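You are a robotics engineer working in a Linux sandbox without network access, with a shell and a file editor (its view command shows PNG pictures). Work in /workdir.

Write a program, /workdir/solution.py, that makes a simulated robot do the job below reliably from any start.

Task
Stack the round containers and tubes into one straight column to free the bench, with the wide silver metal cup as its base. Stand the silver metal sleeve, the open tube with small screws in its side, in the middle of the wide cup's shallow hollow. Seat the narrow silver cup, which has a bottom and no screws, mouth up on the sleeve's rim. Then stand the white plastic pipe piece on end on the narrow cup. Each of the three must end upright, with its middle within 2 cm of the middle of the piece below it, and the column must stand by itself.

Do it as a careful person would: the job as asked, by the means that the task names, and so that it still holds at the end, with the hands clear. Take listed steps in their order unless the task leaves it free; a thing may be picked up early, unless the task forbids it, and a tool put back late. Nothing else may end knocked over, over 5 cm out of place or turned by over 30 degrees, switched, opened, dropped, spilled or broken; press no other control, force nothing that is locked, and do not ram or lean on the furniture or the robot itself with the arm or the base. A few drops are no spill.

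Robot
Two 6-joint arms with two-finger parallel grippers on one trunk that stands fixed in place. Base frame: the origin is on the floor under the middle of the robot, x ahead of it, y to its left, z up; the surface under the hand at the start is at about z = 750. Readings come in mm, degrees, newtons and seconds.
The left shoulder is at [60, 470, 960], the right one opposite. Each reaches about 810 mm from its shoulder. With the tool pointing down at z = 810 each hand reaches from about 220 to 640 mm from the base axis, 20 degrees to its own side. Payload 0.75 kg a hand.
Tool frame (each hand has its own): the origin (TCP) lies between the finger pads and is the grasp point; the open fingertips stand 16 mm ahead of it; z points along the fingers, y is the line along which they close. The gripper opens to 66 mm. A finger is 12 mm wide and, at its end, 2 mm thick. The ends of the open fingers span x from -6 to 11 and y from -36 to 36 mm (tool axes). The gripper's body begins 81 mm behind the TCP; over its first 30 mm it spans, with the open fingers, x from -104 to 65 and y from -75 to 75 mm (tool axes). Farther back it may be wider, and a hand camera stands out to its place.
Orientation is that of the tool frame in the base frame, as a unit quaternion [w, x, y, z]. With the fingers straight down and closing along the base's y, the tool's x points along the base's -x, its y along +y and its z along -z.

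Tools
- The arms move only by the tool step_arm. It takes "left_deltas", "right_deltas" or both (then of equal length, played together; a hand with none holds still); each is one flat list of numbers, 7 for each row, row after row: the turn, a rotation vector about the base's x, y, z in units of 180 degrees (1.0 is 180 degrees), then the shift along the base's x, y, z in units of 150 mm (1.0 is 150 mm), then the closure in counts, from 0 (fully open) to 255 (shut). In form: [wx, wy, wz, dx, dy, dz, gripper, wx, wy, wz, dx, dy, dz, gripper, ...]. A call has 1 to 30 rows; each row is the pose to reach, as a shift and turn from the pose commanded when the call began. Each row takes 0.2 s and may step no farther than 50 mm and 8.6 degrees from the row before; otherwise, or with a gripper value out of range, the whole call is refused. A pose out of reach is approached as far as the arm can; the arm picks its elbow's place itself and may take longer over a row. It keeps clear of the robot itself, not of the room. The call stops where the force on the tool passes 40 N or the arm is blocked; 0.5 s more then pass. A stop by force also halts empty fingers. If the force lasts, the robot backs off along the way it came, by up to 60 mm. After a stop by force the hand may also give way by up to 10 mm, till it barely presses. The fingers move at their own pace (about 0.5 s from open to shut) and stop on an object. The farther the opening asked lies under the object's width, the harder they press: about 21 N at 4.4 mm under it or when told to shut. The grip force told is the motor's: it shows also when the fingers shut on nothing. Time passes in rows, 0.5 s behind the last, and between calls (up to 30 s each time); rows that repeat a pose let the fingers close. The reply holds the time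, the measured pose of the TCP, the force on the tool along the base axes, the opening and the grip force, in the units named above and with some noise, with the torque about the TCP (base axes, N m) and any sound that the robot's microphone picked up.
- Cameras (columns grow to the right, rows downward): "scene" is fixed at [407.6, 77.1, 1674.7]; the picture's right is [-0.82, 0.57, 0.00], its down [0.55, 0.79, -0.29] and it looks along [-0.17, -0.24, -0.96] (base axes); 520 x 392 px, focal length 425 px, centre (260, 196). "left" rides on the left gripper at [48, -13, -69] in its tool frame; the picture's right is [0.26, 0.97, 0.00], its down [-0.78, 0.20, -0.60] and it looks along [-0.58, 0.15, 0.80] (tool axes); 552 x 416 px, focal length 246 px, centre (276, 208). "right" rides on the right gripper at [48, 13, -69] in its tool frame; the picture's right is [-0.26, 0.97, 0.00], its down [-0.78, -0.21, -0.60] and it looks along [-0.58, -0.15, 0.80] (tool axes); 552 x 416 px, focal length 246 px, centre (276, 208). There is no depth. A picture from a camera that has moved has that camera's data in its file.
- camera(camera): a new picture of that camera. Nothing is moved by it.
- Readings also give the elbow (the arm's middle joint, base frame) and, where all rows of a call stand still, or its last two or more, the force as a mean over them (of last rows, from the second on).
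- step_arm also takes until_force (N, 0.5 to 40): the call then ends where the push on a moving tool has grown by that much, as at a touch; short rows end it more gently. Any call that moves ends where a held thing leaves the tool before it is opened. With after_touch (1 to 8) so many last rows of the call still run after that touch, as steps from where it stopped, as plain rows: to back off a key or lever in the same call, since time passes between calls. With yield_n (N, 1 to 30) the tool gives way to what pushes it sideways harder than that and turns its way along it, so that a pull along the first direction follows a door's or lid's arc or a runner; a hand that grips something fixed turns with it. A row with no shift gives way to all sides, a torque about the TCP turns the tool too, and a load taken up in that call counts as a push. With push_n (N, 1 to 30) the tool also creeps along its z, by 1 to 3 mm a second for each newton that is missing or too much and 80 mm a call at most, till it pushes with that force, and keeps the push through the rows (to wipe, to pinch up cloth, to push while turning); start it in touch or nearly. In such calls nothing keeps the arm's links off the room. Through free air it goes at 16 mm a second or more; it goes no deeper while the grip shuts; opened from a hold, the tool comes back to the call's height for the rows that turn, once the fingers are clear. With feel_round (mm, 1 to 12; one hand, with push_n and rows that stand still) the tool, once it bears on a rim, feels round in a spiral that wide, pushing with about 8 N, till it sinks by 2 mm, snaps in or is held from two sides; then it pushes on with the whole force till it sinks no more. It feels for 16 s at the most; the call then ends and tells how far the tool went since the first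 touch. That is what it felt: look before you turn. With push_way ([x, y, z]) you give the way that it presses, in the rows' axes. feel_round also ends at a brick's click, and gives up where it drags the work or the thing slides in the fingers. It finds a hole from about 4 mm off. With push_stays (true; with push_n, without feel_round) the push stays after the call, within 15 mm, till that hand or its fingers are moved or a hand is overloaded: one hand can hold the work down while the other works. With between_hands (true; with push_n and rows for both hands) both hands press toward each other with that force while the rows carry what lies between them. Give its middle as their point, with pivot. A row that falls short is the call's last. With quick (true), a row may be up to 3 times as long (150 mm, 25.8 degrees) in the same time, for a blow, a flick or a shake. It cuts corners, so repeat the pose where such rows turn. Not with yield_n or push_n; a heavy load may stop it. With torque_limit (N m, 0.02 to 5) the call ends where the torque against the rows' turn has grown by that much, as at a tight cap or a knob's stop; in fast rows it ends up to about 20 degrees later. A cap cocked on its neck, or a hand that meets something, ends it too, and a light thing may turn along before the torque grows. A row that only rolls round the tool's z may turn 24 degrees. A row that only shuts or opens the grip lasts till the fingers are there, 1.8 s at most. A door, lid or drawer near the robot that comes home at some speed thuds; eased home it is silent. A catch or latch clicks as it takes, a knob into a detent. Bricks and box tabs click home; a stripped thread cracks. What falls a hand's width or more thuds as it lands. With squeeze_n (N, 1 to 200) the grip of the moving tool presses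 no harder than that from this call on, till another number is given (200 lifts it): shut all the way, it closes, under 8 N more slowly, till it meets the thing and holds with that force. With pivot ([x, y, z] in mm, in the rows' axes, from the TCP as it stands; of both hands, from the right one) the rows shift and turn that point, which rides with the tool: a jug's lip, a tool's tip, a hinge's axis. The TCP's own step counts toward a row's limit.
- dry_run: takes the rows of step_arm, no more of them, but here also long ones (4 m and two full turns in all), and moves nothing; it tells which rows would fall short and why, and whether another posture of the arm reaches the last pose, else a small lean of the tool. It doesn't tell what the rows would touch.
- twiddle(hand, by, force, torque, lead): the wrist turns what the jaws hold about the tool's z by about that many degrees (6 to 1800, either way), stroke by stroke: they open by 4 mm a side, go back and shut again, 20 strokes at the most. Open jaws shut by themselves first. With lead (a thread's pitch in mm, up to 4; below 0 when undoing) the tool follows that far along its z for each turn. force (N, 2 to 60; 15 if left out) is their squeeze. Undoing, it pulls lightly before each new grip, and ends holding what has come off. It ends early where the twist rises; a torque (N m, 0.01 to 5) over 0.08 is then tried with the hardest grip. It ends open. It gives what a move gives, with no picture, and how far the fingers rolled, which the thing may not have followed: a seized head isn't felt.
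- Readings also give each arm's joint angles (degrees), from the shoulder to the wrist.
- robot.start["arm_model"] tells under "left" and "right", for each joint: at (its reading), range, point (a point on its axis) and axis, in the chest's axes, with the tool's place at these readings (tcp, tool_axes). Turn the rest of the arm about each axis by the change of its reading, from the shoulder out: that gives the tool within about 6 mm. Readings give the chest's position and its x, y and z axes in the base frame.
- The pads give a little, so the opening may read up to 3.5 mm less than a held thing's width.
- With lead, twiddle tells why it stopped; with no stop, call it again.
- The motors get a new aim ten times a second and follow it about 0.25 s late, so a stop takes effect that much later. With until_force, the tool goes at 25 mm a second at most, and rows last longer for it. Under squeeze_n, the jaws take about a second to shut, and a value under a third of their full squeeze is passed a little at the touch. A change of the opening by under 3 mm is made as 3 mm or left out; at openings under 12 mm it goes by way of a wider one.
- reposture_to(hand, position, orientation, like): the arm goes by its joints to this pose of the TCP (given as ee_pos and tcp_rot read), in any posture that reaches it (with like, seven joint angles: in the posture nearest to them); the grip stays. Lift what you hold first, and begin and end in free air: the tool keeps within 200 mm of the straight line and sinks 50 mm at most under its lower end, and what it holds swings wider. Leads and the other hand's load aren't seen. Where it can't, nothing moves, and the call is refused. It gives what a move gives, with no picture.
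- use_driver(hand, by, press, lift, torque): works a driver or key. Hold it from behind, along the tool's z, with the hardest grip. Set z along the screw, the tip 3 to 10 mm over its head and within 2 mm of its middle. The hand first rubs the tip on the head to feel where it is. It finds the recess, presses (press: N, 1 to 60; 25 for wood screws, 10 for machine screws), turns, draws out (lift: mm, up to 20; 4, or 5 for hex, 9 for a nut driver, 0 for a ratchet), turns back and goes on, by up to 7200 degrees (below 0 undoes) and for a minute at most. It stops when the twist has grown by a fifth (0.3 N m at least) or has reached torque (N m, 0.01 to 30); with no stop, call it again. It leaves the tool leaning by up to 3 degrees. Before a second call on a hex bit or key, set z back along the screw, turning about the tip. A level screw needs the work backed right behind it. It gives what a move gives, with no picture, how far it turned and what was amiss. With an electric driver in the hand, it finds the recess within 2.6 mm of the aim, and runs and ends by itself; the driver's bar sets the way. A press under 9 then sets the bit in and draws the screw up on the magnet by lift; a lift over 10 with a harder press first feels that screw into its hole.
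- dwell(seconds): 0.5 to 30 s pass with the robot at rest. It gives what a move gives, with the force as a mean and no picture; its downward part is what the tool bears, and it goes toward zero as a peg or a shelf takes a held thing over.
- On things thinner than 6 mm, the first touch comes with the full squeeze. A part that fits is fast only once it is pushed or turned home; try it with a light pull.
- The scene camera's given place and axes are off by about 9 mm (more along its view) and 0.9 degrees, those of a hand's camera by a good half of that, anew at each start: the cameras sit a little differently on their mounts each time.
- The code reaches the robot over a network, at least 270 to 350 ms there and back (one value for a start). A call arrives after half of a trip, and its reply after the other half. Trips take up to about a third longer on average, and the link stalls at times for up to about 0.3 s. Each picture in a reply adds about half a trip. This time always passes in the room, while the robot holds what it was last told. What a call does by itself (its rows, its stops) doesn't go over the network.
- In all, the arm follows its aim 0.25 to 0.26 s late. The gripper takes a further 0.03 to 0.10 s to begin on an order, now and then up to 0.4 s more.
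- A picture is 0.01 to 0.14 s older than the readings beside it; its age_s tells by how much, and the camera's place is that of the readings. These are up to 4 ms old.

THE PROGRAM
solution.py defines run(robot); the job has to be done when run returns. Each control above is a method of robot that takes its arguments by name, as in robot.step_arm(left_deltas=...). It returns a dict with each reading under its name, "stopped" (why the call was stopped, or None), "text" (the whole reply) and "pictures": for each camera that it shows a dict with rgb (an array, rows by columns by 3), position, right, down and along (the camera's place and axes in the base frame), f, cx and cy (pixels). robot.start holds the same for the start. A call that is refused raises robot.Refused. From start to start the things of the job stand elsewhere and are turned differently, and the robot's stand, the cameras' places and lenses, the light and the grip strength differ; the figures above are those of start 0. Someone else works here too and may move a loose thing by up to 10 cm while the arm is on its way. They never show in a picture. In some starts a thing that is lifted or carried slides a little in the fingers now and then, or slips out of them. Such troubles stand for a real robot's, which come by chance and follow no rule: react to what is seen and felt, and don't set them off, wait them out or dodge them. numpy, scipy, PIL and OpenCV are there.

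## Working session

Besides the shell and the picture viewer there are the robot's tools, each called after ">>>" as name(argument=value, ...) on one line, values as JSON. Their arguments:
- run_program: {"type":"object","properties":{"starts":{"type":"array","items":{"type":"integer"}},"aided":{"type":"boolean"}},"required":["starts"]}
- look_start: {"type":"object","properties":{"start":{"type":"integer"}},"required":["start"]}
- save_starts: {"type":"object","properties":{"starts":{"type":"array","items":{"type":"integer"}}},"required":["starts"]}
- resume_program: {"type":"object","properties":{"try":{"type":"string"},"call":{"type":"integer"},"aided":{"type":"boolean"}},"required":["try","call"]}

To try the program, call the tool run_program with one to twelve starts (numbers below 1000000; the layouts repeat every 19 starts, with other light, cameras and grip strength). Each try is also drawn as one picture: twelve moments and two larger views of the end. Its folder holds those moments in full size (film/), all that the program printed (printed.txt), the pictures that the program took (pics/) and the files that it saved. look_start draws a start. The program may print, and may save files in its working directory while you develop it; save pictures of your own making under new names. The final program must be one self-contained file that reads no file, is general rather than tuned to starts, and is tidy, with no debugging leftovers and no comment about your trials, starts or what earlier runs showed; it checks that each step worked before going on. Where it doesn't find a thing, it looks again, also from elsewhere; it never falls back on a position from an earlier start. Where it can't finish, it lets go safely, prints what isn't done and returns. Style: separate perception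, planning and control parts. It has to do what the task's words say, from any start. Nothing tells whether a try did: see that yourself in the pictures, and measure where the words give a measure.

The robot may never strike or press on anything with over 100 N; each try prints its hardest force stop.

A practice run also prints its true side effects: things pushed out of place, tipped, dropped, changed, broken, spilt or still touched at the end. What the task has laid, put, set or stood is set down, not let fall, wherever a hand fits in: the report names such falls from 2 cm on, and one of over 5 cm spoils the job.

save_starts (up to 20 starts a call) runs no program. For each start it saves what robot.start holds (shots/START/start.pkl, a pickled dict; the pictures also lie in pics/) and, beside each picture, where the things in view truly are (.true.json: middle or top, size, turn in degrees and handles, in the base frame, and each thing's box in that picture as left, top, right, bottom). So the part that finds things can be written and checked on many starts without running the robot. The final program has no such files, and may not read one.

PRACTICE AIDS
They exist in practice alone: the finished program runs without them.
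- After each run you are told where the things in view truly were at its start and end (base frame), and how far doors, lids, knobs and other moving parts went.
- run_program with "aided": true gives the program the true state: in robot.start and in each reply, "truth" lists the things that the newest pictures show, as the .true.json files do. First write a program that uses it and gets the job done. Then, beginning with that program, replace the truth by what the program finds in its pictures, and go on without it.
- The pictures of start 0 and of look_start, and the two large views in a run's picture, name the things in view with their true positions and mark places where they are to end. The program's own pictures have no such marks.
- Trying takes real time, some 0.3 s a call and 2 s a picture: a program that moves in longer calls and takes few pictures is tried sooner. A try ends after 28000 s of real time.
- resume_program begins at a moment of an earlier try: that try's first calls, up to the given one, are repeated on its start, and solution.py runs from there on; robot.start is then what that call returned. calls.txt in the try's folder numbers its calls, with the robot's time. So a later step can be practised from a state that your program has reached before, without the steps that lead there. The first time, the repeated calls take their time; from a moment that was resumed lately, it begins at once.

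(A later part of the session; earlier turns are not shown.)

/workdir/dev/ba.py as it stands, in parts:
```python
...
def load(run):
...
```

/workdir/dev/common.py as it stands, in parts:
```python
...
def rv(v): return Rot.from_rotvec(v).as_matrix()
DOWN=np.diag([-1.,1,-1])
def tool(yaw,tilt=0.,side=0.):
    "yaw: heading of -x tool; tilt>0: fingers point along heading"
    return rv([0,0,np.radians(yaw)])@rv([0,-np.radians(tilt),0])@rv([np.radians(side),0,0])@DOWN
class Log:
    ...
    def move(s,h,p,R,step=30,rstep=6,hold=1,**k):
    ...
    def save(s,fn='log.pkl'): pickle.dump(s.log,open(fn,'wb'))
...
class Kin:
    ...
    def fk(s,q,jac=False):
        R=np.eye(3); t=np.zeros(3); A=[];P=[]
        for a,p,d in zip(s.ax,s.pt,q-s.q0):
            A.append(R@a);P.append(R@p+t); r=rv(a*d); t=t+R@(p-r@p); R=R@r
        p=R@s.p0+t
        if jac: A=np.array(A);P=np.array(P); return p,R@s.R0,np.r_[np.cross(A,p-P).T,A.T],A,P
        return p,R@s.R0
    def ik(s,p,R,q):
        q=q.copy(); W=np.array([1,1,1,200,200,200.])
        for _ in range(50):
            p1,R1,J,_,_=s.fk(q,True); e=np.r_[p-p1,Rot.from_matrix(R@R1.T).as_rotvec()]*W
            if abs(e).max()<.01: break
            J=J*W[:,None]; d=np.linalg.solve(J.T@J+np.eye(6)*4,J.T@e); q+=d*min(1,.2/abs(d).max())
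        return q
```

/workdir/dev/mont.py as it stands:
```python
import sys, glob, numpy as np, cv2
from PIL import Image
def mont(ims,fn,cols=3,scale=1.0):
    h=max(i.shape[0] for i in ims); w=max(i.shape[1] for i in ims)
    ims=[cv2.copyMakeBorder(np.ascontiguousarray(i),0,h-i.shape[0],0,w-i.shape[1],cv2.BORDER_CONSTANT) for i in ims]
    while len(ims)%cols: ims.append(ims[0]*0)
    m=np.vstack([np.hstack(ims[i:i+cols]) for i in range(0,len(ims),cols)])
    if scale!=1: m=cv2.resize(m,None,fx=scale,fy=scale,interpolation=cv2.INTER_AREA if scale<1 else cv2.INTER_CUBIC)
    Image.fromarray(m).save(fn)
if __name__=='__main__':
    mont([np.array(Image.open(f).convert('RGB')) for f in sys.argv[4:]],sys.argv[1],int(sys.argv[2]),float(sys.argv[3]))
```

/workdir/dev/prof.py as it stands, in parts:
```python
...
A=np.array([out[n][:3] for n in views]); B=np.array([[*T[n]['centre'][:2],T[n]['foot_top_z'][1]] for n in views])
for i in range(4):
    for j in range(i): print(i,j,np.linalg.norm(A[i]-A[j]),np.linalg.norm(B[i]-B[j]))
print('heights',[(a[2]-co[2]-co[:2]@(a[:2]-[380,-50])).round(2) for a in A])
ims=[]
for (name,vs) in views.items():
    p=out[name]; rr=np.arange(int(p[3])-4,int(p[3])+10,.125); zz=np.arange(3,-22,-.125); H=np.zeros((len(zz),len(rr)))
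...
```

View /workdir/dev/m.png

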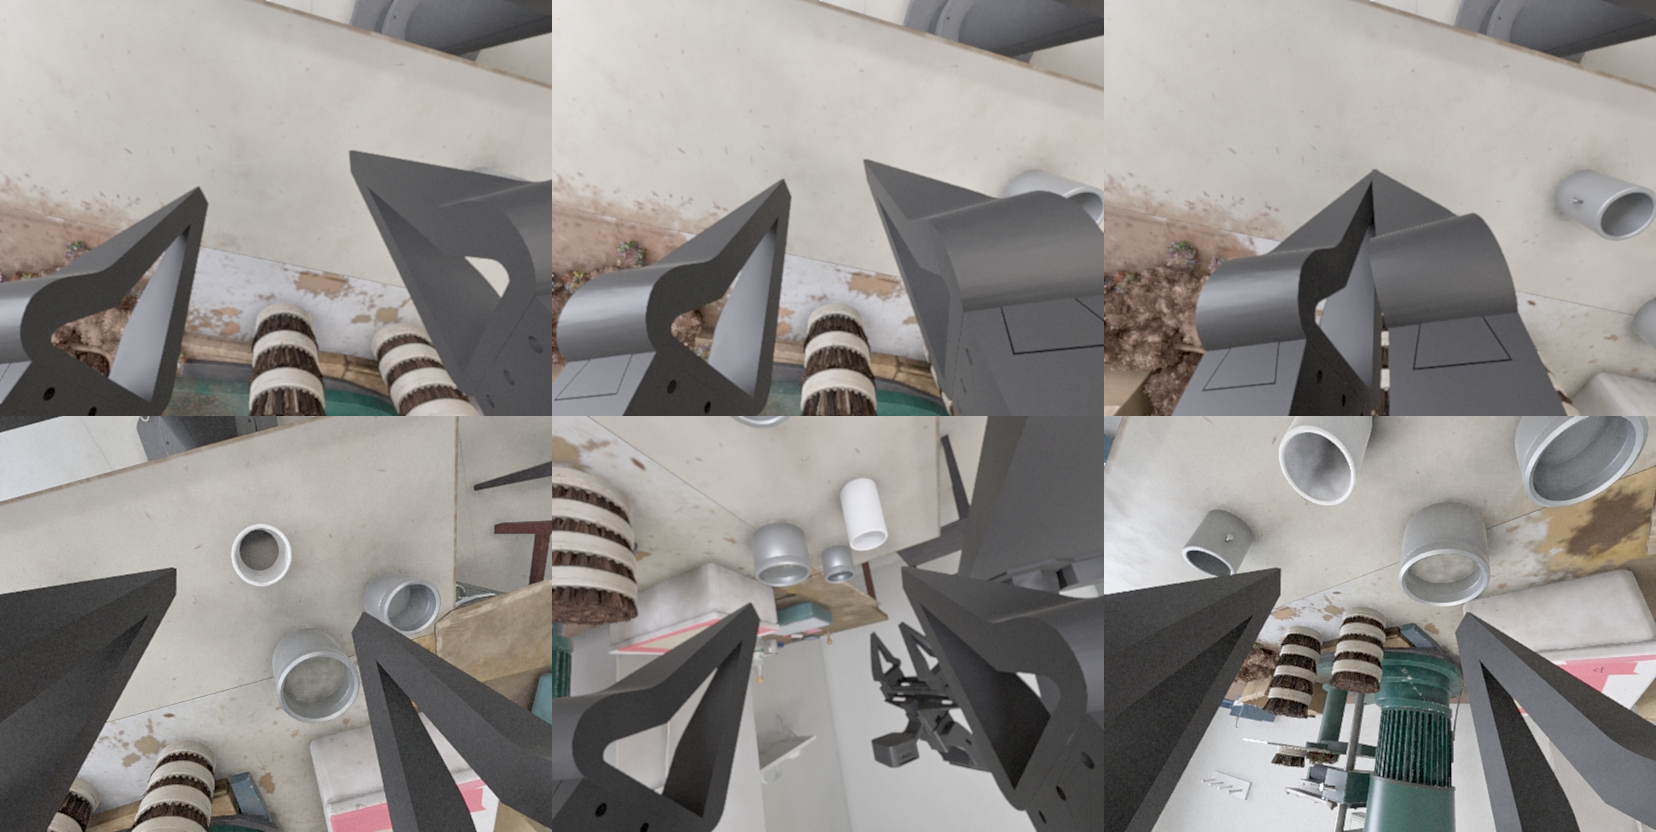

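```bash
cd /workdir; cat > dev/fing.py <<'E'
import sys; sys.path.insert(0,'/workdir/dev')
from common import *
from mont import *
from scipy.ndimage import map_coordinates, gaussian_filter
from scipy.optimize import least_squares
np.set_printoptions(suppress=True,precision=3,linewidth=200)
def nominal(h):
    s=1 if h=='right' else -1
    R=np.array([[-.256*s,.9667,0],[-.776,-.2055*s,-.597],[-.577,-.153*s,.802]]).T; u,_,vt=np.linalg.svd(R)
    return u@vt,np.array([48,13*s,-69.])
# shape: xa, xb, thick, up dx, up dy, low dx
sh=np.array([6,-6,0.5,0.25,0.35,-0.15])
def outline(sh,w,L=22):
    P=[];D=[];S=[]
    for s in (-1,1):
        for a,d,ts,sg in (([sh[0],sh[2],16],[sh[3],sh[4],-1],np.linspace(2,L,16),1),([sh[0],0,16],[-1,0,0],np.linspace(1.5,sh[0]-sh[1]-1.5,8),-1),([sh[1],0,16],[sh[5],0,-1],np.linspace(2,L*1.5,16),-1)):
            p=np.array(a)+np.outer(ts,d); p[:,1]=s*(p[:,1]+w/2); P.append(p); D.append(np.tile(np.array(d)*[1,s,1]*sg*s,(len(ts),1)))
    return np.vstack(P),np.vstack(D)
def pj(h,m,P):
    R,t=nominal(h); d=(P-t-m[:3])@(rv(m[3:])@R); return d[...,:2]/d[...,2:]*246.4+[275.5,207.5]
def un(h,m,sh,w):
    P,D=outline(sh,w); u=pj(h,m,P); t=pj(h,m,P+.1*D)-u; t/=np.linalg.norm(t,axis=1)[:,None]; return u,np.c_[t[:,1],-t[:,0]]
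groups=[]
for s in (2,8):
    log=pickle.load(open(f'runs/004_start{s}/log.pkl','rb')); last=None; G={'left':[],'right':[]}
    for n,k,o in log[:-4]:
        if n=='step_arm': last=o
        if n=='camera':
            h=k['camera']; w=last[h+'_grip_width']
            if w>30: G[h].append((o['pictures'][h]['rgb'],w))
    groups+=[(h,G[h],s) for h in G]
for s in range(19):
    d=pickle.load(open(f'shots/{s}/start.pkl','rb'))
    groups+=[(h,[(d['pictures'][h]['rgb'],66)],s) for h in ('left','right')]
def gr(im,sg):
    g=np.sqrt(im.mean(2)/255); return gaussian_filter(g,sg,order=(0,1)),gaussian_filter(g,sg,order=(1,0))
def resp(G,u,n): co=[u[...,1],u[...,0]]; return map_coordinates(G[0],co,order=1)*n[...,0]+map_coordinates(G[1],co,order=1)*n[...,1]
M=[]
for h,pics,s in groups:
    G=gr(pics[0][0],3); R,t=nominal(h); P,D=outline(sh,66); u0,n=un(h,np.zeros(6),sh,66)
    c=np.stack(np.meshgrid(np.arange(-14,14,1.),np.arange(-14,14,1.),np.arange(-30,25,2.)),-1).reshape(-1,3)@R.T
    d=(P-t-c[:,None])@R; u=d[...,:2]/d[...,2:]*246.4+[275.5,207.5]
    sc=resp(G,u,n).mean(1); M.append(np.r_[c[sc.argmax()],0,0,0])
GG=[[gr(p,.8) for p,w in pics] for h,pics,s in groups]
for rng in (8,5,3,2,2):
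    obs=[]
    for (h,pics,s),m,Gs in zip(groups,M,GG):
        o=[]
        for (im,w),G in zip(pics,Gs):
            u,n=un(h,m,sh,w); ts=np.arange(-rng,rng+.01,.05); r=resp(G,u[:,None]+n[:,None]*ts[:,None],n[:,None]); r=gaussian_filter(r,(0,8)); k=r.argmax(1)
            o.append((u+n*ts[k][:,None],n,(r.max(1)>.02)*1.))
        obs.append(o)
    def res(x):
        out=[(x[0]+x[1])*np.array([100.])]
        for i,((h,pics,s),o) in enumerate(zip(groups,obs)):
            m=x[6+6*i:12+6*i]; out.append(m[3:]/0.008*.5)
            for (im,w),(q,n,wt) in zip(pics,o): out.append(((pj(h,m,outline(x[:6],w)[0])-q)*n).sum(1)*wt)
        return np.concatenate(out)
    r=least_squares(res,np.r_[sh,np.ravel(M)],loss='cauchy',f_scale=.5,x_scale='jac',max_nfev=6); sh=r.x[:6]; M=list(r.x[6:].reshape(-1,6)); print(sh,np.median(abs(r.fun)))
for (h,p,s),m in zip(groups,M): print(s,h,m[:3].round(1),(m[:3]@nominal(h)[0]).round(1),np.degrees(m[3:]).round(2))
ims=[]
for i in (0,1,2,3,10,21):
    h,pics,s=groups[i]; im=cv2.resize(pics[0][0],None,fx=2,fy=2); 
    for p in un(h,M[i],sh,66)[0]: cv2.circle(im,tuple(np.round(p*2+.5).astype(int)),1,(255,0,0),-1)
    ims.append(im[200:560,220:900])
mont(ims,'dev/m.png',2)
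E
time python3 dev/fing.py
```

```text
[ 5.999 -5.999  0.499  0.249  0.349 -0.15 ] 0.9920448954264023
[ 5.989 -5.983  0.462  0.238  0.325 -0.14 ] 0.588693942721826
[ 5.986 -5.972  0.459  0.237  0.325 -0.14 ] 0.44254989946203377
[ 5.736 -4.957 -0.127  0.226  0.357 -0.168] 0.2108077776544781
[ 5.734 -4.945 -0.136  0.226  0.356 -0.168] 0.26400197823204774
2 left [-3.2  2.9 10.5] [ 2.  -3.2 10.7] [ 0.18  0.31 -0.02]
2 right [ 4.   1.2 -8.5] [ 0.1  1.7 -9.3] [-0.38 -0.01 -0.02]
8 left [-6.8  5.   2.1] [3.  5.  6.4] [ 0.32 -0.07 -0.08]
8 right [-14.4  -5.7   5.7] [-1.8  9.  13.8] [-0.23 -0.27  0.12]
0 left [-10.2  -2.   12.2] [-4.6  0.2 15.4] [ 0.92 -0.55 -0.07]
0 right [-2.8 -3.   7.2] [-2.2 -1.5  7.8] [-0.32  0.04  0.59]
1 left [ 12.5   3.8 -29.9] [  6.8   8.9 -30.6] [-0.04 -0.07 -0.23]
1 right [-9.1 -4.6 12.2] [-2.1  0.7 15.8] [-0.43 -0.33  0.26]
2 left [-5.   2.7 10.5] [ 1.4 -1.9 11.8] [-0.26  0.17  0.89]
2 right [ 4.1  1.7 -8.5] [ 0.6  1.5 -9.5] [-0.14 -0.02  0.13]
3 left [-13.7   2.7  11.1] [-0.9  4.5 17.2] [ 0.31 -0.35 -0.02]
3 right [-6.8  0.9 -5.8] [ 2.6  8.6 -0.9] [-0.38 -0.17  0.02]
4 left [-5.3  0.9  6.9] [-0.5  0.2  8.7] [0.11 0.02 0.23]
4 right [-8.6 -1.7  1. ] [0.5 6.4 6. ] [-0.15 -0.3  -0.44]
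5 left [-9.7  0.6  6. ] [-1.8  4.1 10.5] [ 0.72 -0.11 -0.33]
5 right [-3.1 -6.2 -2.5] [-5.2  5.2  0.7] [-0.12 -0.09 -0.17]
6 left [-2.1 -0.   3.3] [-0.6 -0.4  3.9] [ 0.71 -0.1  -0.1 ]
6 right [-5.8 -0.7  0.6] [0.8 4.3 3.9] [-0.38 -0.07 -0.26]
7 left [-1.9 -3.4  3. ] [-3.8 -1.   3. ] [ 0.46 -0.07  0.21]
7 right [-4.5 -4.8 -2.4] [-3.5  6.   1.4] [ 0.05 -0.1  -0.37]
8 left [-6.7  5.   1.9] [3.1 5.1 6.1] [ 0.27 -0.02 -0.03]
8 right [-14.4  -5.6   5.8] [-1.8  8.8 13.8] [-0.23 -0.29  0.2 ]
9 left [-9.   3.3  4.3] [0.9 5.1 9.1] [ 0.61 -0.18 -0.53]
9 right [-6.1  0.1  4.7] [1.7 1.9 7.2] [-0.33 -0.04 -0.01]
10 left [-3.4 -4.   0.3] [-4.8  1.7  1.6] [ 0.55 -0.18  0.04]
10 right [-1.8  2.2 -5.7] [ 2.6  4.4 -3.9] [-0.26 -0.18  0.06]
11 left [-2.1  1.9 -4. ] [ 1.3  4.4 -1.7] [ 0.53 -0.13 -0.04]
11 right [-0.2 -5.2  0.3] [-5.   1.   1.1] [-0.46  0.06  0.26]
12 left [-0.6 -2.6  2.3] [-2.7 -1.5  1.8] [ 0.37 -0.02  0.11]
12 right [-3.9  1.6 -7.7] [ 2.5  7.3 -4.2] [-0.26 -0.09 -0.14]
13 left [  2.7  -0.2 -11.2] [  0.5   4.5 -10.5] [0.37 0.11 0.1 ]
13 right [-3.6 -0.3  2.7] [0.7 1.3 4.3] [-1.3  -0.55  1.34]
14 left [-6.3  6.9  1.4] [5.  5.5 5.8] [ 0.35 -0.11 -0.01]
14 right [-1.7 -3.8  2.3] [-3.3  0.8  3.4] [-0.66  0.12  0.15]
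15 left [  3.9   3.3 -12.5] [  4.1   5.1 -11.7] [ 0.36  1.54 -1.42]
15 right [-5.9 -5.1  3.3] [-3.4  3.7  6.8] [-0.24 -0.24  0.24]
16 left [-0.9  5.7 -9.8] [ 5.3  7.7 -6.5] [ 0.37  0.13 -0.34]
16 right [-6.3  0.3  7.5] [1.9 0.3 9.6] [-0.59 -0.06  0.19]
17 left [-6.6  0.2 -0.1] [-1.5  5.2  3.8] [0.37 0.03 0.09]
17 right [-6.  -4.7  1.4] [-3.   4.8  5.4] [-0.37 -0.06  0.01]
18 left [-6.8  4.9  2.4] [3.  4.9 6.6] [ 0.89 -0.02 -0.58]
18 right [ 61.1  24.1 524.2] [   7.7 -365.2  381.6] [-11.    62.44  -1.11]
real	0m50.635s
user	0m52.423s
sys	0m0.697s
```

View /workdir/dev/m.png

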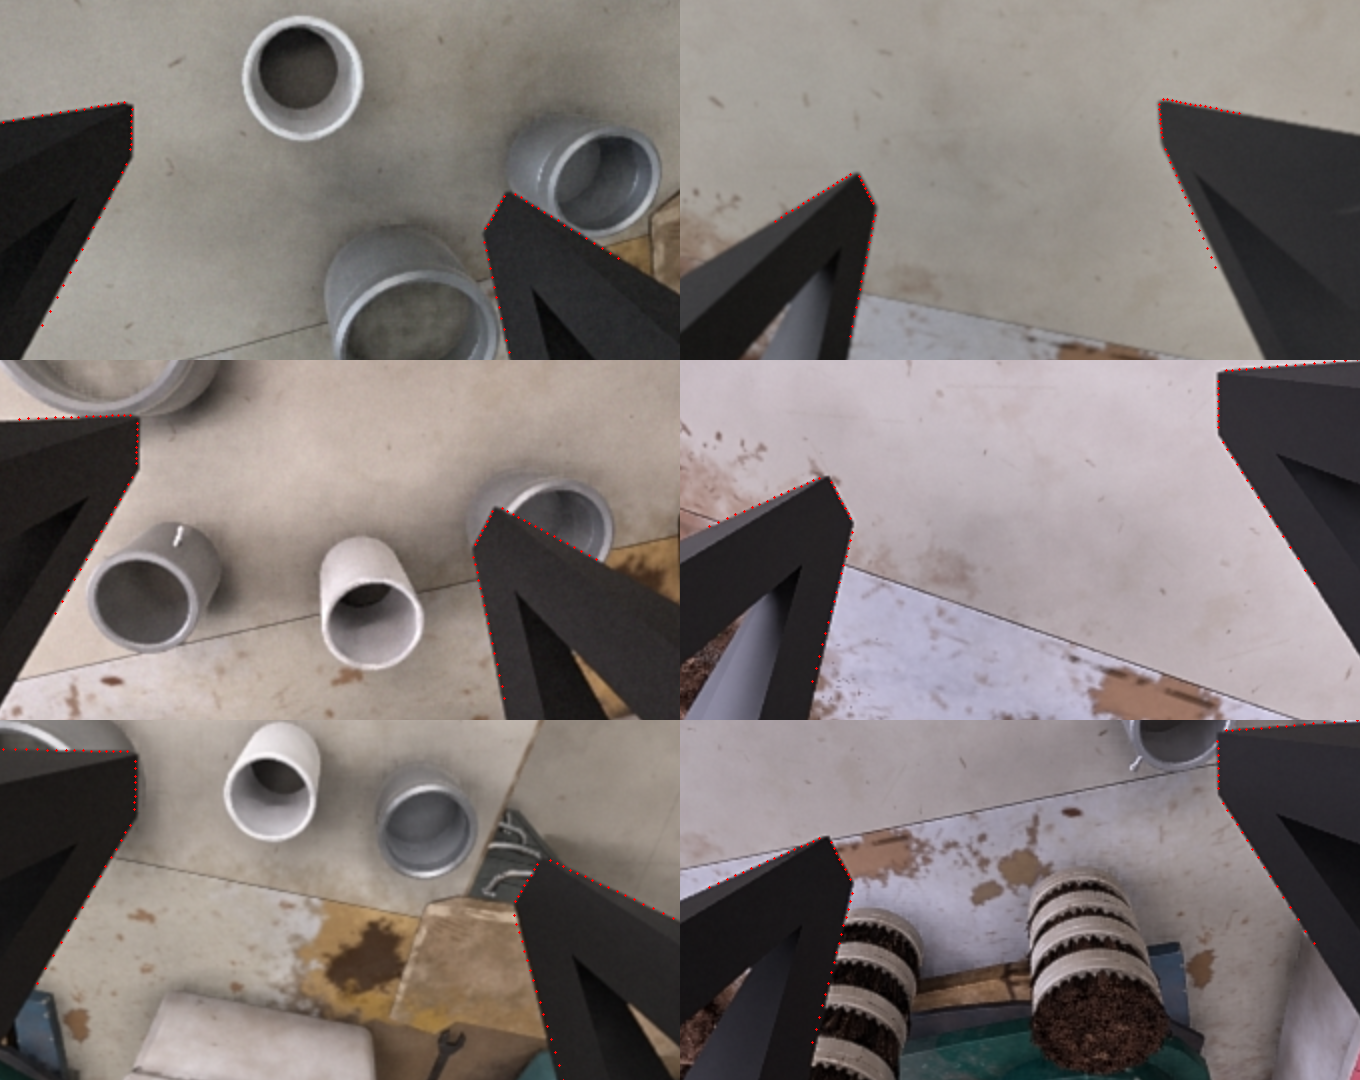

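```bash
cd /workdir; python3 - <<'E'
s=open('dev/fing.py').read()
s=s.replace("sh=np.array([6,-6,0.5,0.25,0.35,-0.15])","sh=np.array([5.7,-5,0.,0.226,0.35,-0.168,0,0,0])")
s=s.replace("([sh[0],0,16],[-1,0,0]","([sh[0],sh[6],16],[-1,0,sh[8]]").replace("([sh[1],0,16],[sh[5],0,-1],np.linspace(2,L*1.5,16)","([sh[1],sh[6],16+sh[8]*(sh[0]-sh[1])],[sh[5],sh[7],-1],np.linspace(2,L*1.2,16)")
s=s.replace("for s in range(19):\n    d=","for s in range(0):\n    d=").replace("x[6+6*i:12+6*i]","x[9+6*i:15+6*i]").replace("x[:6],w","x[:9],w").replace("sh=r.x[:6]; M=list(r.x[6:]","sh=r.x[:9]; M=list(r.x[9:]").replace("max_nfev=6","max_nfev=60").replace("(0,1,2,3,10,21)","(0,1,2,3)").replace("if w>30","if w>20")
s=s.replace("out=[(x[0]+x[1])*np.array([100.])]","out=[(x[0]+x[1])*np.array([.4]),[x[8]*30]]").replace("(8,5,3,2,2)","(5,3,2,2,2,2)")
s+='''
for i in range(4):
    for k in (0,len(groups[i][1])-1):
        (q,n,wt)=obs[i][k]; print(i,k,(((pj(groups[i][0],M[i],outline(sh,groups[i][1][k][1])[0])-q)*n).sum(1))[::3].round(1))
'''
open('dev/fing.py','w').write(s)
E
time python3 dev/fing.py
```

```text
[ 4.938 -4.938  1.588  0.211  0.413 -0.322 -0.004  0.081  0.003] 0.10043172286086022
[ 4.93  -4.93   1.775  0.207  0.427 -0.351  0.001  0.096  0.003] 0.10093562249322671
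[ 4.931 -4.931  1.782  0.207  0.427 -0.351  0.004  0.097  0.003] 0.1010097062334219
[ 4.93  -4.93   1.786  0.207  0.427 -0.351  0.003  0.097  0.003] 0.10009671554359367
[ 4.931 -4.931  1.785  0.207  0.427 -0.351  0.003  0.097  0.003] 0.10024729754544948
[ 4.931 -4.931  1.785  0.207  0.427 -0.351  0.003  0.097  0.003] 0.10003039445974178
2 left [-3.2  2.  10.4] [ 1.1 -3.3 10.5] [-0.34  0.33 -0.03]
2 right [ 3.9  2.1 -8.7] [ 1.   1.7 -9.5] [ 0.16  0.21 -0.12]
8 left [-6.6  3.8  1.9] [2.  4.8 5.9] [-0.2  -0.29 -0.23]
8 right [-14.8  -4.6   5.6] [-0.7  9.1 13.7] [ 0.36 -0.38  0.27]
0 0 [-0.1  0.1  0.   0.1 -0.   0.1 -0.  -0.3  0.1  0.1 -0.  -0.1 -0.1 -0.2 -0.1  0.1  0.3  0.1 -0.   0.  -0.  -0.1  0.1 -0.   0.1 -0.1  0. ]
0 5 [-0.1  0.   0.1  0.1 -0.   0.1  0.2 -0.   0.2 -0.  -0.1 -0.2 -0.2 -0.3  0.   0.1  0.2  0.1 -0.1 -0.1 -0.  -0.1  0.  -0.1  0.  -0.3 -0.1]
1 0 [ 0.4  0.2  0.1  0.1  0.   0.1 -0.2 -0.3  0.1  0.2  0.1  0.1  0.   0.1 -0.   0.1 -0.1  0.1  0.2 -0.2 -0.1 -0.3 -0.  -0.1 -0.  -0.1 -0.1]
1 5 [ 0.4  0.1  0.1  0.1 -0.   0.  -0.2 -0.3  0.1  0.2  0.1  0.1  0.   0.1 -0.   0.1 -0.1  0.1  0.2 -0.2 -0.1 -0.4 -0.  -0.1 -0.  -0.1 -0.1]
2 0 [-0.1 -0.2  0.4 -0.   0.3  0.1  0.1 -0.1  0.   0.1 -0.   0.1  0.1  0.  -0.2 -0.2  0.  -0.  -0.2  0.1  0.1 -0.1 -0.  -0.   0.1 -0.1 -0. ]
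2 5 [-0.2 -0.6  0.1 -0.1  0.1  0.3 -0.1  0.   0.1  0.1  0.2  0.2  0.1  0.1 -0.3 -0.1 -0.  -0.   0.   0.   0.1  0.1  0.  -0.  -0.   0.1 -0.1]
3 0 [ 0.5 -0.1 -0.1 -0.1 -0.1  0.   0.3  0.2  0.1 -0.1 -0.1 -0.1 -0.1 -0.2 -0.1 -0.1 -0.  -0.1  0.1  0.2  0.3  0.1  0.  -0.  -0.1 -0.1 -0.1]
3 5 [ 0.4 -0.1 -0.1 -0.1  0.  -0.   0.2  0.1 -0.  -0.2 -0.1 -0.1 -0.2 -0.2 -0.1 -0.1 -0.   0.   0.1  0.1  0.   0.1  0.  -0.1 -0.1 -0.1 -0.3]
real	0m7.850s
user	0m10.278s
sys	0m0.339s
```

```bash
cd /workdir; cat > dev/prof2.py <<'E'
import sys; sys.path.insert(0,'/workdir/dev')
from common import *
from mont import *
np.set_printoptions(suppress=True,precision=2,linewidth=200)
st,V=pickle.load(open('runs/003_start8/true.pkl','rb'))
T={t['name']:t for t in st['truth']}
def pr(R,t,X,f=246.4):
    d=(X-t)@R; return d[...,:2]/d[...,2:]*f+[275.5,207.5]
names=['narrow metal cup','pipe offcut','metal sleeve','wide metal cup']
ims=[]
for n,vi in zip(names,(7,35,42,49)):
    v=V[vi]; c=np.array(T[n]['centre']); H=T[n]['foot_top_z'][1]
    d=(c-v['tw'])[:2]; d/=np.linalg.norm(d)
    # look-at resampling
    ctr=np.array([c[0],c[1],c[2]+5]); a=ctr-v['tw']; D=np.linalg.norm(a); a/=D; r=np.cross(a,[0,0,1]); r/=np.linalg.norm(r); dn=np.cross(a,r)
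    S=T[n]['size'][0]*.5+25; g=np.linspace(-S,S,700); P=ctr+g[None,:,None]*r+g[:,None,None]*dn
    u=pr(v['Rw'],v['tw'],P).astype(np.float32); im=cv2.remap(v['pic']['rgb'],u[...,0],u[...,1],cv2.INTER_CUBIC)
    ims.append(np.clip(255*(im/230.)**.8,0,255).astype(np.uint8))
mont(ims,'dev/m.png',2)
E
python3 dev/prof2.py
```

```text
(no output)
```

View /workdir/dev/m.png

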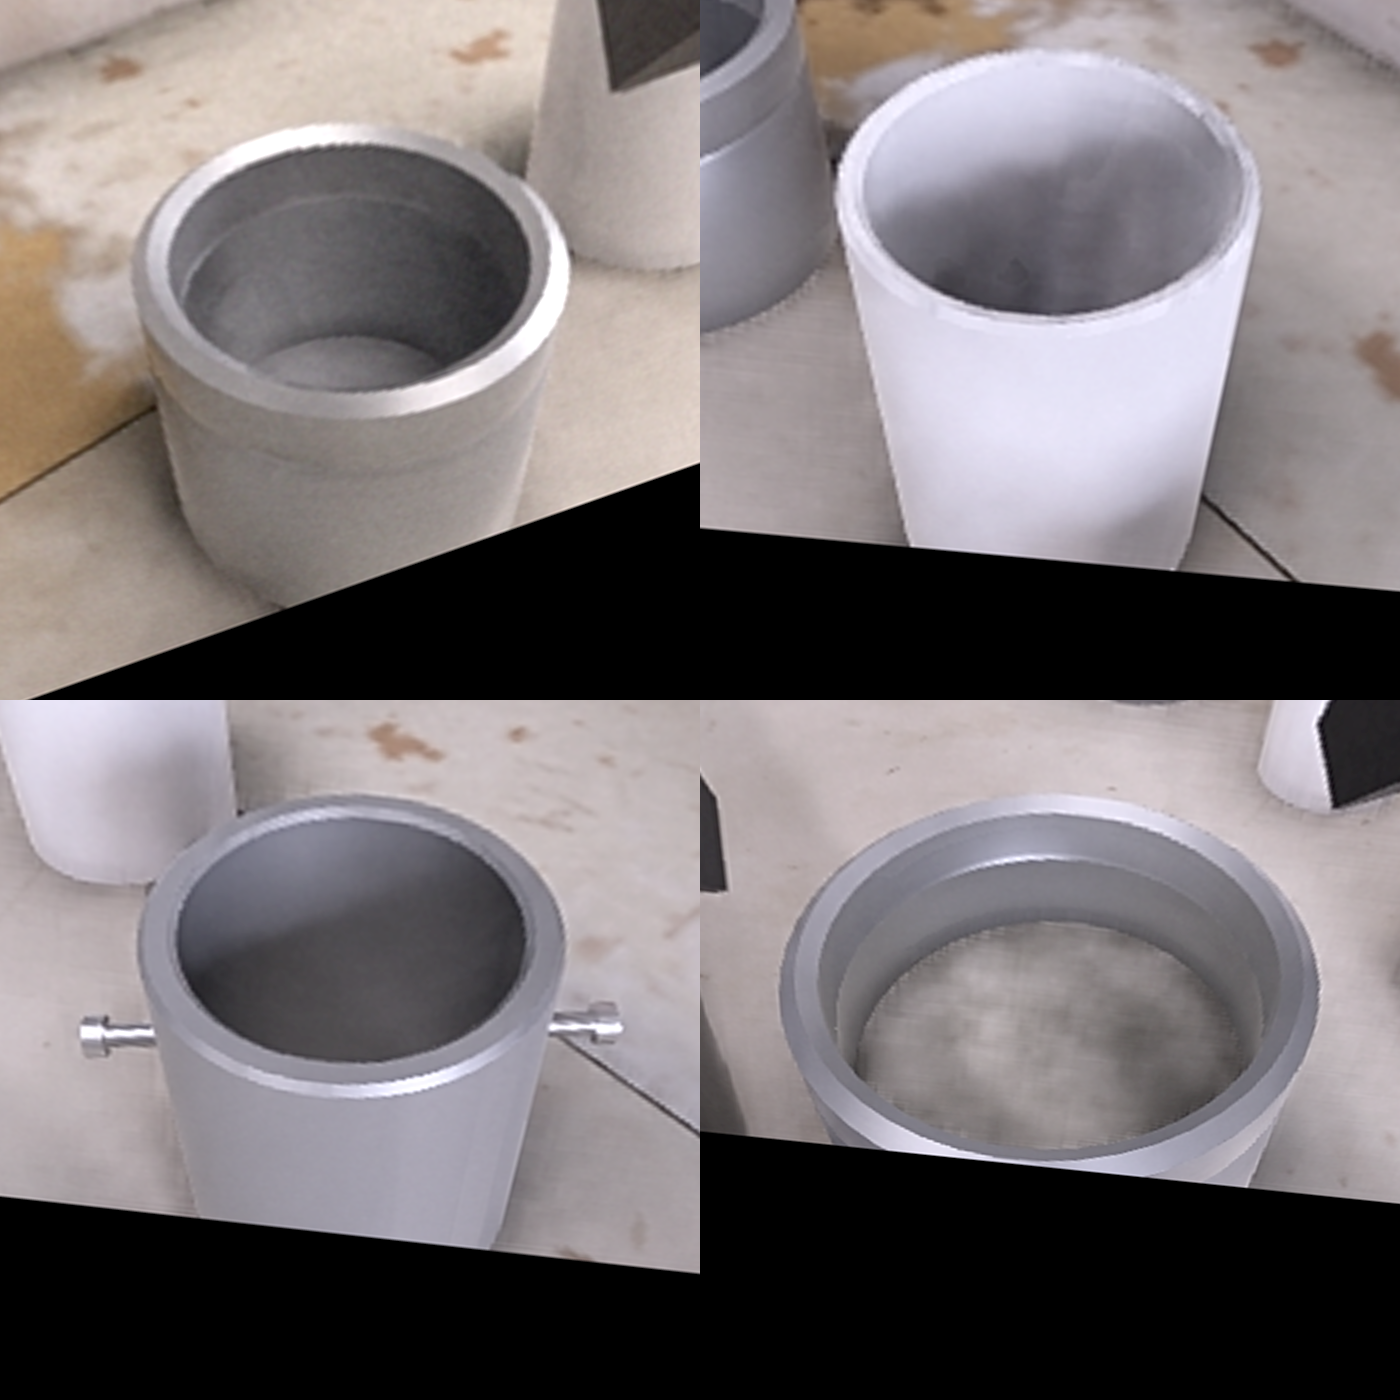

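```bash
cd /workdir; cat dev/common.py > solution.py; cat >> solution.py <<'E'
def run(robot):
    L=Log(robot); rng=np.random.default_rng(1)
    import builtins; global print; print=lambda *a:None
    try:
        L.move('right',[250,-400,1080],tool(0)); 
        for h,sg in (('left',1),('right',-1)):
            sh=np.array([60,470*sg])
            for i in range(7):
                az=-sg*rng.uniform(30,60); dist=rng.uniform(400,640); tilt=max(rng.uniform(5,25),(dist-540)*.35); z=rng.uniform(900,980)
                p=np.r_[sh+dist*np.array([np.cos(np.radians(az)),np.sin(np.radians(az))]),z]
                if p[0]>470: p[0]=470
                for j in range(5):
                    L.move(h,p+rng.uniform(-18,18,3),tool(az+rng.uniform(-5,5),tilt+rng.uniform(-3,3),rng.uniform(-3,3)),step=15 if j else 40,rstep=4 if j else 8,hold=1)
            L.move(h,[250,sg*400,1080],tool(0))
    finally:
        L.save()
E
```

```text
(no output)
```

>>> run_program(starts=[1,6,9,14])

```text
start 1: the program ran to its end; ended at 125 s after 73 calls; force stops 0; side effects: none; picture: runs/005_start1/film.png
truly, at the start (base frame, mm): metal sleeve middle [392.0, -281.0, 781.0], turned -166.0 degrees; wide metal cup middle [401.0, -62.0, 783.0], turned 145.0 degrees; narrow metal cup middle [464.0, 145.0, 776.0], turned -173.0 degrees; pipe offcut middle [329.0, 115.0, 787.0], turned 43.0 degrees; front set screw middle [383.0, -247.0, 790.0], turned to 0.0 degrees (shut 0.0, open 360.0); rough brush middle [596.0, -319.0, 911.0], turned 60.0 degrees; trimmed brush middle [586.0, -134.0, 869.0], turned 21.0 degrees; rough brush middle [594.0, -320.0, 865.0], turned 10.0 degrees; trimmed brush middle [585.0, -135.0, 835.0], turned -16.0 degrees; rough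 brush middle [592.0, -321.0, 819.0], turned -40.0 degrees; trimmed brush middle [586.0, -137.0, 801.0], turned -53.0 degrees; trimmed brush middle [585.0, -138.0, 767.0], turned -90.0 degrees; rough brush middle [589.0, -322.0, 773.0], turned -90.0 degrees
truly, at the end (base frame, mm): metal sleeve middle [392.0, -281.0, 781.0], turned -166.0 degrees; wide metal cup middle [401.0, -62.0, 783.0], turned 145.0 degrees; narrow metal cup middle [464.0, 145.0, 776.0], turned -173.0 degrees; pipe offcut middle [329.0, 115.0, 787.0], turned 43.0 degrees; rough brush middle [596.0, -319.0, 911.0], turned 60.0 degrees; rough brush middle [594.0, -320.0, 865.0], turned 10.0 degrees; rough brush middle [592.0, -321.0, 819.0], turned -40.0 degrees; cardboard sheet middle [520.0, 473.0, 752.0], turned -90.0 degrees
truly, parts that move: front set screw turns from 0 (shut) to 360 (open) degrees: 0 at the start, 0 to 0 on the way, 0 at the end

start 6: the program ran to its end; ended at 118 s after 73 calls; force stops 0; side effects: none; picture: runs/005_start6/film.png
truly, at the start (base frame, mm): metal sleeve middle [449.0, -161.0, 781.0], turned 140.0 degrees; wide metal cup middle [480.0, -50.0, 783.0], turned -90.0 degrees; narrow metal cup middle [484.0, 66.0, 776.0], turned 109.0 degrees; pipe offcut middle [396.0, 78.0, 787.0], turned -29.0 degrees; rear set screw middle [426.0, -188.0, 790.0], turned to 0.0 degrees (shut 0.0, open 360.0); trimmed brush middle [636.0, -184.0, 869.0], turned 21.0 degrees; trimmed brush middle [635.0, -185.0, 835.0], turned -16.0 degrees
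truly, at the end (base frame, mm): metal sleeve middle [449.0, -161.0, 781.0], turned 140.0 degrees; wide metal cup middle [480.0, -50.0, 783.0], turned -90.0 degrees; narrow metal cup middle [484.0, 66.0, 776.0], turned 109.0 degrees; pipe offcut middle [396.0, 78.0, 787.0], turned -29.0 degrees; rear set screw middle [426.0, -188.0, 790.0], turned to 0.0 degrees (shut 0.0, open 360.0); rough brush middle [646.0, -369.0, 911.0], turned 60.0 degrees; rough brush middle [644.0, -370.0, 865.0], turned 10.0 degrees
truly, parts that move: rear set screw turns from 0 (shut) to 360 (open) degrees: 0 at the start, 0 to 0 on the way, 0 at the end

start 9: the program ran to its end; ended at 123 s after 73 calls; force stops 0; side effects: none; picture: runs/005_start9/film.png
truly, at the start (base frame, mm): metal sleeve middle [431.0, -188.0, 781.0], turned 18.0 degrees; wide metal cup middle [497.0, -16.0, 783.0], turned 76.0 degrees; narrow metal cup middle [334.0, 160.0, 776.0], turned -108.0 degrees; pipe offcut middle [393.0, -48.0, 787.0], turned -2.0 degrees; rear set screw middle [420.0, -154.0, 790.0], turned to 0.0 degrees (shut 0.0, open 360.0); trimmed brush middle [636.0, -184.0, 869.0], turned 21.0 degrees; trimmed brush middle [635.0, -185.0, 835.0], turned -16.0 degrees; rough brush middle [646.0, -369.0, 911.0], turned 60.0 degrees; trimmed brush middle [636.0, -187.0, 801.0], turned -53.0 degrees; rough brush middle [644.0, -370.0, 865.0], turned 10.0 degrees
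truly, at the end (base frame, mm): metal sleeve middle [431.0, -188.0, 781.0], turned 18.0 degrees; wide metal cup middle [497.0, -16.0, 783.0], turned 76.0 degrees; narrow metal cup middle [334.0, 160.0, 776.0], turned -108.0 degrees; pipe offcut middle [393.0, -48.0, 787.0], turned -2.0 degrees; rear set screw middle [420.0, -154.0, 790.0], turned to 0.0 degrees (shut 0.0, open 360.0); rough brush middle [646.0, -369.0, 911.0], turned 60.0 degrees; rough brush middle [644.0, -370.0, 865.0], turned 10.0 degrees
truly, parts that move: rear set screw turns from 0 (shut) to 360 (open) degrees: 0 at the start, 0 to 0 on the way, 0 at the end; clamp screw turns from 0 (shut) to 180 (open) degrees: 180 at the start, 180 to 180 on the way, 180 at the end

start 14: the program ran to its end; ended at 119 s after 73 calls; force stops 0; side effects: none; picture: runs/005_start14/film.png
truly, at the start (base frame, mm): metal sleeve middle [502.0, -215.0, 781.0], turned 14.0 degrees; wide metal cup middle [340.0, -55.0, 783.0], turned 98.0 degrees; narrow metal cup middle [419.0, 174.0, 776.0], turned -160.0 degrees; pipe offcut middle [433.0, 86.0, 787.0], turned -175.0 degrees; trimmed brush middle [636.0, -184.0, 869.0], turned 21.0 degrees; rough brush middle [646.0, -369.0, 911.0], turned 60.0 degrees; trimmed brush middle [635.0, -185.0, 835.0], turned -16.0 degrees; rough brush middle [644.0, -370.0, 865.0], turned 10.0 degrees; trimmed brush middle [636.0, -187.0, 801.0], turned -53.0 degrees; rough brush middle [642.0, -371.0, 819.0], turned -40.0 degrees; trimmed brush middle [635.0, -188.0, 767.0], turned -90.0 degrees; rough brush middle [639.0, -372.0, 773.0], turned -90.0 degrees
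truly, at the end (base frame, mm): metal sleeve middle [502.0, -215.0, 781.0], turned 14.0 degrees; wide metal cup middle [340.0, -55.0, 783.0], turned 98.0 degrees; narrow metal cup middle [419.0, 174.0, 776.0], turned -160.0 degrees; pipe offcut middle [433.0, 86.0, 787.0], turned -175.0 degrees; rough brush middle [646.0, -369.0, 911.0], turned 60.0 degrees; rough brush middle [644.0, -370.0, 865.0], turned 10.0 degrees
```

```bash
cd /workdir; cat > dev/jm2.py <<'E'
import sys; sys.path.insert(0,'/workdir/dev')
from common import *
np.set_printoptions(suppress=True,linewidth=200,precision=2)
for s in (1,6,9,14):
  log=pickle.load(open(f'runs/005_start{s}/log.pkl','rb')); st=log[0][2]
  for h in ('left','right'):
    K=Kin(st,h); p=np.array(st[h+'_ee_pos']); R=DOWN; qp=K.q0; D=[]; qcp=qp
    for n,k,o in log[1:]:
        if n!='step_arm' or h+'_deltas' not in k: continue
        d=np.array(k[h+'_deltas'][-7:]); p=p+d[3:6]*150; R=rv(d[:3]*np.pi)@R
        q=np.radians(o[h+'_joint angles'])[K.keep]; pf,Rf,J,Ax,P=K.fk(q,True); qc=K.ik(p,R,q)
        ms=[(1,(P[1]+P[2])/2,.8),(2,(P[2]+P[4])/2,.9),(4,P[4]+Rf[:,2]*80,.9)]
        tau=np.array([sum(Ax[j]@np.cross(c-P[j],[0,0,-9.8e-3*m]) for k,c,m in ms if k>=j or (k==4 and j==5)) for j in range(6)])
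        if np.linalg.norm(d[3:6])*150<70 and q[4]>.3: D.append((np.degrees(q-qp),np.degrees(qc-q),tau))
        qp=q
    D=np.array(D); print(s,h)
    for j in range(6):
        m=abs(D[:,0,j])>.5; sg=np.sign(D[m,0,j]); t=D[m,2,j]; tm=t.mean()
        A=np.c_[sg*0+1,sg,t-tm,sg*(t-tm)] if j in (1,2,4) else np.c_[sg*0+1,sg]
        c=np.linalg.lstsq(A,D[m,1,j],rcond=None)[0]; print('   j',j,m.sum(),'tau',round(tm,1),round(t.std(),1),c,'res',np.std(A@c-D[m,1,j]).round(2))
E
python3 dev/jm2.py
```

```text
1 left
   j 0 23 tau 0.0 0.0 [0.24 0.13] res 0.13
   j 1 20 tau 8.8 0.6 [-0.76  1.39 -0.31  0.14] res 0.23
   j 2 29 tau 4.2 0.1 [0.04 0.38 1.3  0.57] res 0.44
   j 3 27 tau 0.0 0.0 [-0.73  0.15] res 0.19
   j 4 28 tau 0.3 0.1 [-0.92  0.23 -3.23  0.24] res 0.31
   j 5 29 tau -0.0 0.0 [0.72 0.22] res 0.27
1 right
   j 0 24 tau 0.0 0.0 [0.06 0.19] res 0.13
   j 1 15 tau 7.2 1.1 [-0.48  1.06 -0.19  0.1 ] res 0.18
   j 2 25 tau 3.9 0.1 [-0.14  0.48  0.32  0.33] res 0.3
   j 3 26 tau 0.0 0.0 [-0.32  0.13] res 0.24
   j 4 25 tau 0.2 0.1 [-0.65  0.29 -0.05  0.15] res 0.25
   j 5 27 tau -0.0 0.0 [0.34 0.24] res 0.32
6 left
   j 0 21 tau 0.0 0.0 [0.21 0.12] res 0.09
   j 1 21 tau 8.8 0.6 [-0.72  1.22 -0.41  0.02] res 0.17
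   j 2 30 tau 4.2 0.1 [-0.1   0.35  0.53 -0.38] res 0.23
   j 3 29 tau -0.0 0.0 [-0.58  0.19] res 0.18
   j 4 29 tau 0.3 0.1 [-0.92  0.17 -0.24 -1.22] res 0.25
   j 5 29 tau 0.0 0.0 [0.62 0.22] res 0.23
6 right
   j 0 24 tau 0.0 0.0 [0.13 0.17] res 0.1
   j 1 14 tau 7.1 1.1 [-0.45  1.11 -0.24  0.04] res 0.12
   j 2 26 tau 3.9 0.1 [-0.25  0.47 -0.56  0.62] res 0.38
   j 3 26 tau 0.0 0.0 [-0.48  0.18] res 0.16
   j 4 24 tau 0.2 0.1 [-0.69  0.28  0.55 -0.52] res 0.33
   j 5 27 tau 0.0 0.0 [0.45 0.23] res 0.19
9 left
   j 0 23 tau 0.0 0.0 [0.15 0.13] res 0.09
   j 1 23 tau 8.7 0.7 [-0.8   1.24 -0.24  0.09] res 0.17
   j 2 29 tau 4.2 0.1 [-0.12  0.41 -0.2  -0.38] res 0.27
   j 3 30 tau 0.0 0.0 [-0.55  0.15] res 0.22
   j 4 27 tau 0.3 0.1 [-0.75  0.21  0.74 -0.4 ] res 0.21
   j 5 31 tau 0.0 0.0 [0.59 0.21] res 0.26
9 right
   j 0 23 tau 0.0 0.0 [0.2  0.18] res 0.09
   j 1 12 tau 7.1 1.1 [-0.51  1.12 -0.15  0.15] res 0.08
   j 2 24 tau 3.9 0.1 [-0.23  0.5  -0.42  0.28] res 0.22
   j 3 25 tau 0.0 0.0 [-0.62  0.21] res 0.25
   j 4 27 tau 0.2 0.1 [-0.71  0.27 -0.42 -0.47] res 0.25
   j 5 27 tau -0.0 0.0 [0.65 0.23] res 0.25
14 left
   j 0 21 tau 0.0 0.0 [0.21 0.11] res 0.08
   j 1 24 tau 8.6 0.7 [-0.86  1.25 -0.38  0.08] res 0.26
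   j 2 31 tau 4.2 0.1 [ 0.23  0.37  1.55 -0.03] res 0.28
   j 3 28 tau 0.0 0.0 [-0.67  0.12] res 0.21
   j 4 28 tau 0.3 0.1 [-0.92  0.2  -1.14  0.48] res 0.19
   j 5 30 tau 0.0 0.0 [0.71 0.18] res 0.28
14 right
   j 0 24 tau 0.0 0.0 [0.08 0.13] res 0.1
   j 1 13 tau 6.9 0.9 [-0.43  1.08 -0.12  0.13] res 0.16
   j 2 27 tau 3.9 0.1 [-0.15  0.44  0.41  1.01] res 0.28
   j 3 25 tau 0.0 0.0 [-0.39  0.09] res 0.2
   j 4 25 tau 0.2 0.1 [-0.57  0.2   0.42 -0.42] res 0.27
   j 5 26 tau -0.0 0.0 [0.31 0.15] res 0.25
```

>>> save_starts(starts=[19,20,21,22,23,24,25,26,27,28,29,30,31,32,33,34,35,36,37,38])

```text
shots/19: start.pkl, pics/000_scene.true.json, pics/000_right.true.json, pics/000_left.true.json
shots/20: start.pkl, pics/000_scene.true.json, pics/000_right.true.json, pics/000_left.true.json
shots/21: start.pkl, pics/000_scene.true.json, pics/000_right.true.json, pics/000_left.true.json
shots/22: start.pkl, pics/000_scene.true.json, pics/000_right.true.json, pics/000_left.true.json
shots/23: start.pkl, pics/000_scene.true.json, pics/000_right.true.json, pics/000_left.true.json
shots/24: start.pkl, pics/000_scene.true.json, pics/000_right.true.json, pics/000_left.true.json
shots/25: start.pkl, pics/000_scene.true.json, pics/000_right.true.json, pics/000_left.true.json
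shots/26: start.pkl, pics/000_scene.true.json, pics/000_right.true.json, pics/000_left.true.json
shots/27: start.pkl, pics/000_scene.true.json, pics/000_right.true.json, pics/000_left.true.json
shots/28: start.pkl, pics/000_scene.true.json, pics/000_right.true.json, pics/000_left.true.json
shots/29: start.pkl, pics/000_scene.true.json, pics/000_right.true.json, pics/000_left.true.json
shots/30: start.pkl, pics/000_scene.true.json, pics/000_right.true.json, pics/000_left.true.json
shots/31: start.pkl, pics/000_scene.true.json, pics/000_right.true.json, pics/000_left.true.json
shots/32: start.pkl, pics/000_scene.true.json, pics/000_right.true.json, pics/000_left.true.json
shots/33: start.pkl, pics/000_scene.true.json, pics/000_right.true.json, pics/000_left.true.json
shots/34: start.pkl, pics/000_scene.true.json, pics/000_right.true.json, pics/000_left.true.json
shots/35: start.pkl, pics/000_scene.true.json, pics/000_right.true.json, pics/000_left.true.json
shots/36: start.pkl, pics/000_scene.true.json, pics/000_right.true.json, pics/000_left.true.json
shots/37: start.pkl, pics/000_scene.true.json, pics/000_right.true.json, pics/000_left.true.json
shots/38: start.pkl, pics/000_scene.true.json, pics/000_right.true.json, pics/000_left.true.json
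```

>>> save_starts(starts=[39,40,41,42,43,44,45,46,47,48,49,50,51,52,53,54,55,56,57,58])

```text
shots/39: start.pkl, pics/000_scene.true.json, pics/000_right.true.json, pics/000_left.true.json
shots/40: start.pkl, pics/000_scene.true.json, pics/000_right.true.json, pics/000_left.true.json
shots/41: start.pkl, pics/000_scene.true.json, pics/000_right.true.json, pics/000_left.true.json
shots/42: start.pkl, pics/000_scene.true.json, pics/000_right.true.json, pics/000_left.true.json
shots/43: start.pkl, pics/000_scene.true.json, pics/000_right.true.json, pics/000_left.true.json
shots/44: start.pkl, pics/000_scene.true.json, pics/000_right.true.json, pics/000_left.true.json
shots/45: start.pkl, pics/000_scene.true.json, pics/000_right.true.json, pics/000_left.true.json
shots/46: start.pkl, pics/000_scene.true.json, pics/000_right.true.json, pics/000_left.true.json
shots/47: start.pkl, pics/000_scene.true.json, pics/000_right.true.json, pics/000_left.true.json
shots/48: start.pkl, pics/000_scene.true.json, pics/000_right.true.json, pics/000_left.true.json
shots/49: start.pkl, pics/000_scene.true.json, pics/000_right.true.json, pics/000_left.true.json
shots/50: start.pkl, pics/000_scene.true.json, pics/000_right.true.json, pics/000_left.true.json
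shots/51: start.pkl, pics/000_scene.true.json, pics/000_right.true.json, pics/000_left.true.json
shots/52: start.pkl, pics/000_scene.true.json, pics/000_right.true.json, pics/000_left.true.json
shots/53: start.pkl, pics/000_scene.true.json, pics/000_right.true.json, pics/000_left.true.json
shots/54: start.pkl, pics/000_scene.true.json, pics/000_right.true.json, pics/000_left.true.json
shots/55: start.pkl, pics/000_scene.true.json, pics/000_right.true.json, pics/000_left.true.json
shots/56: start.pkl, pics/000_scene.true.json, pics/000_right.true.json, pics/000_left.true.json
shots/57: start.pkl, pics/000_scene.true.json, pics/000_right.true.json, pics/000_left.true.json
shots/58: start.pkl, pics/000_scene.true.json, pics/000_right.true.json, pics/000_left.true.json
```

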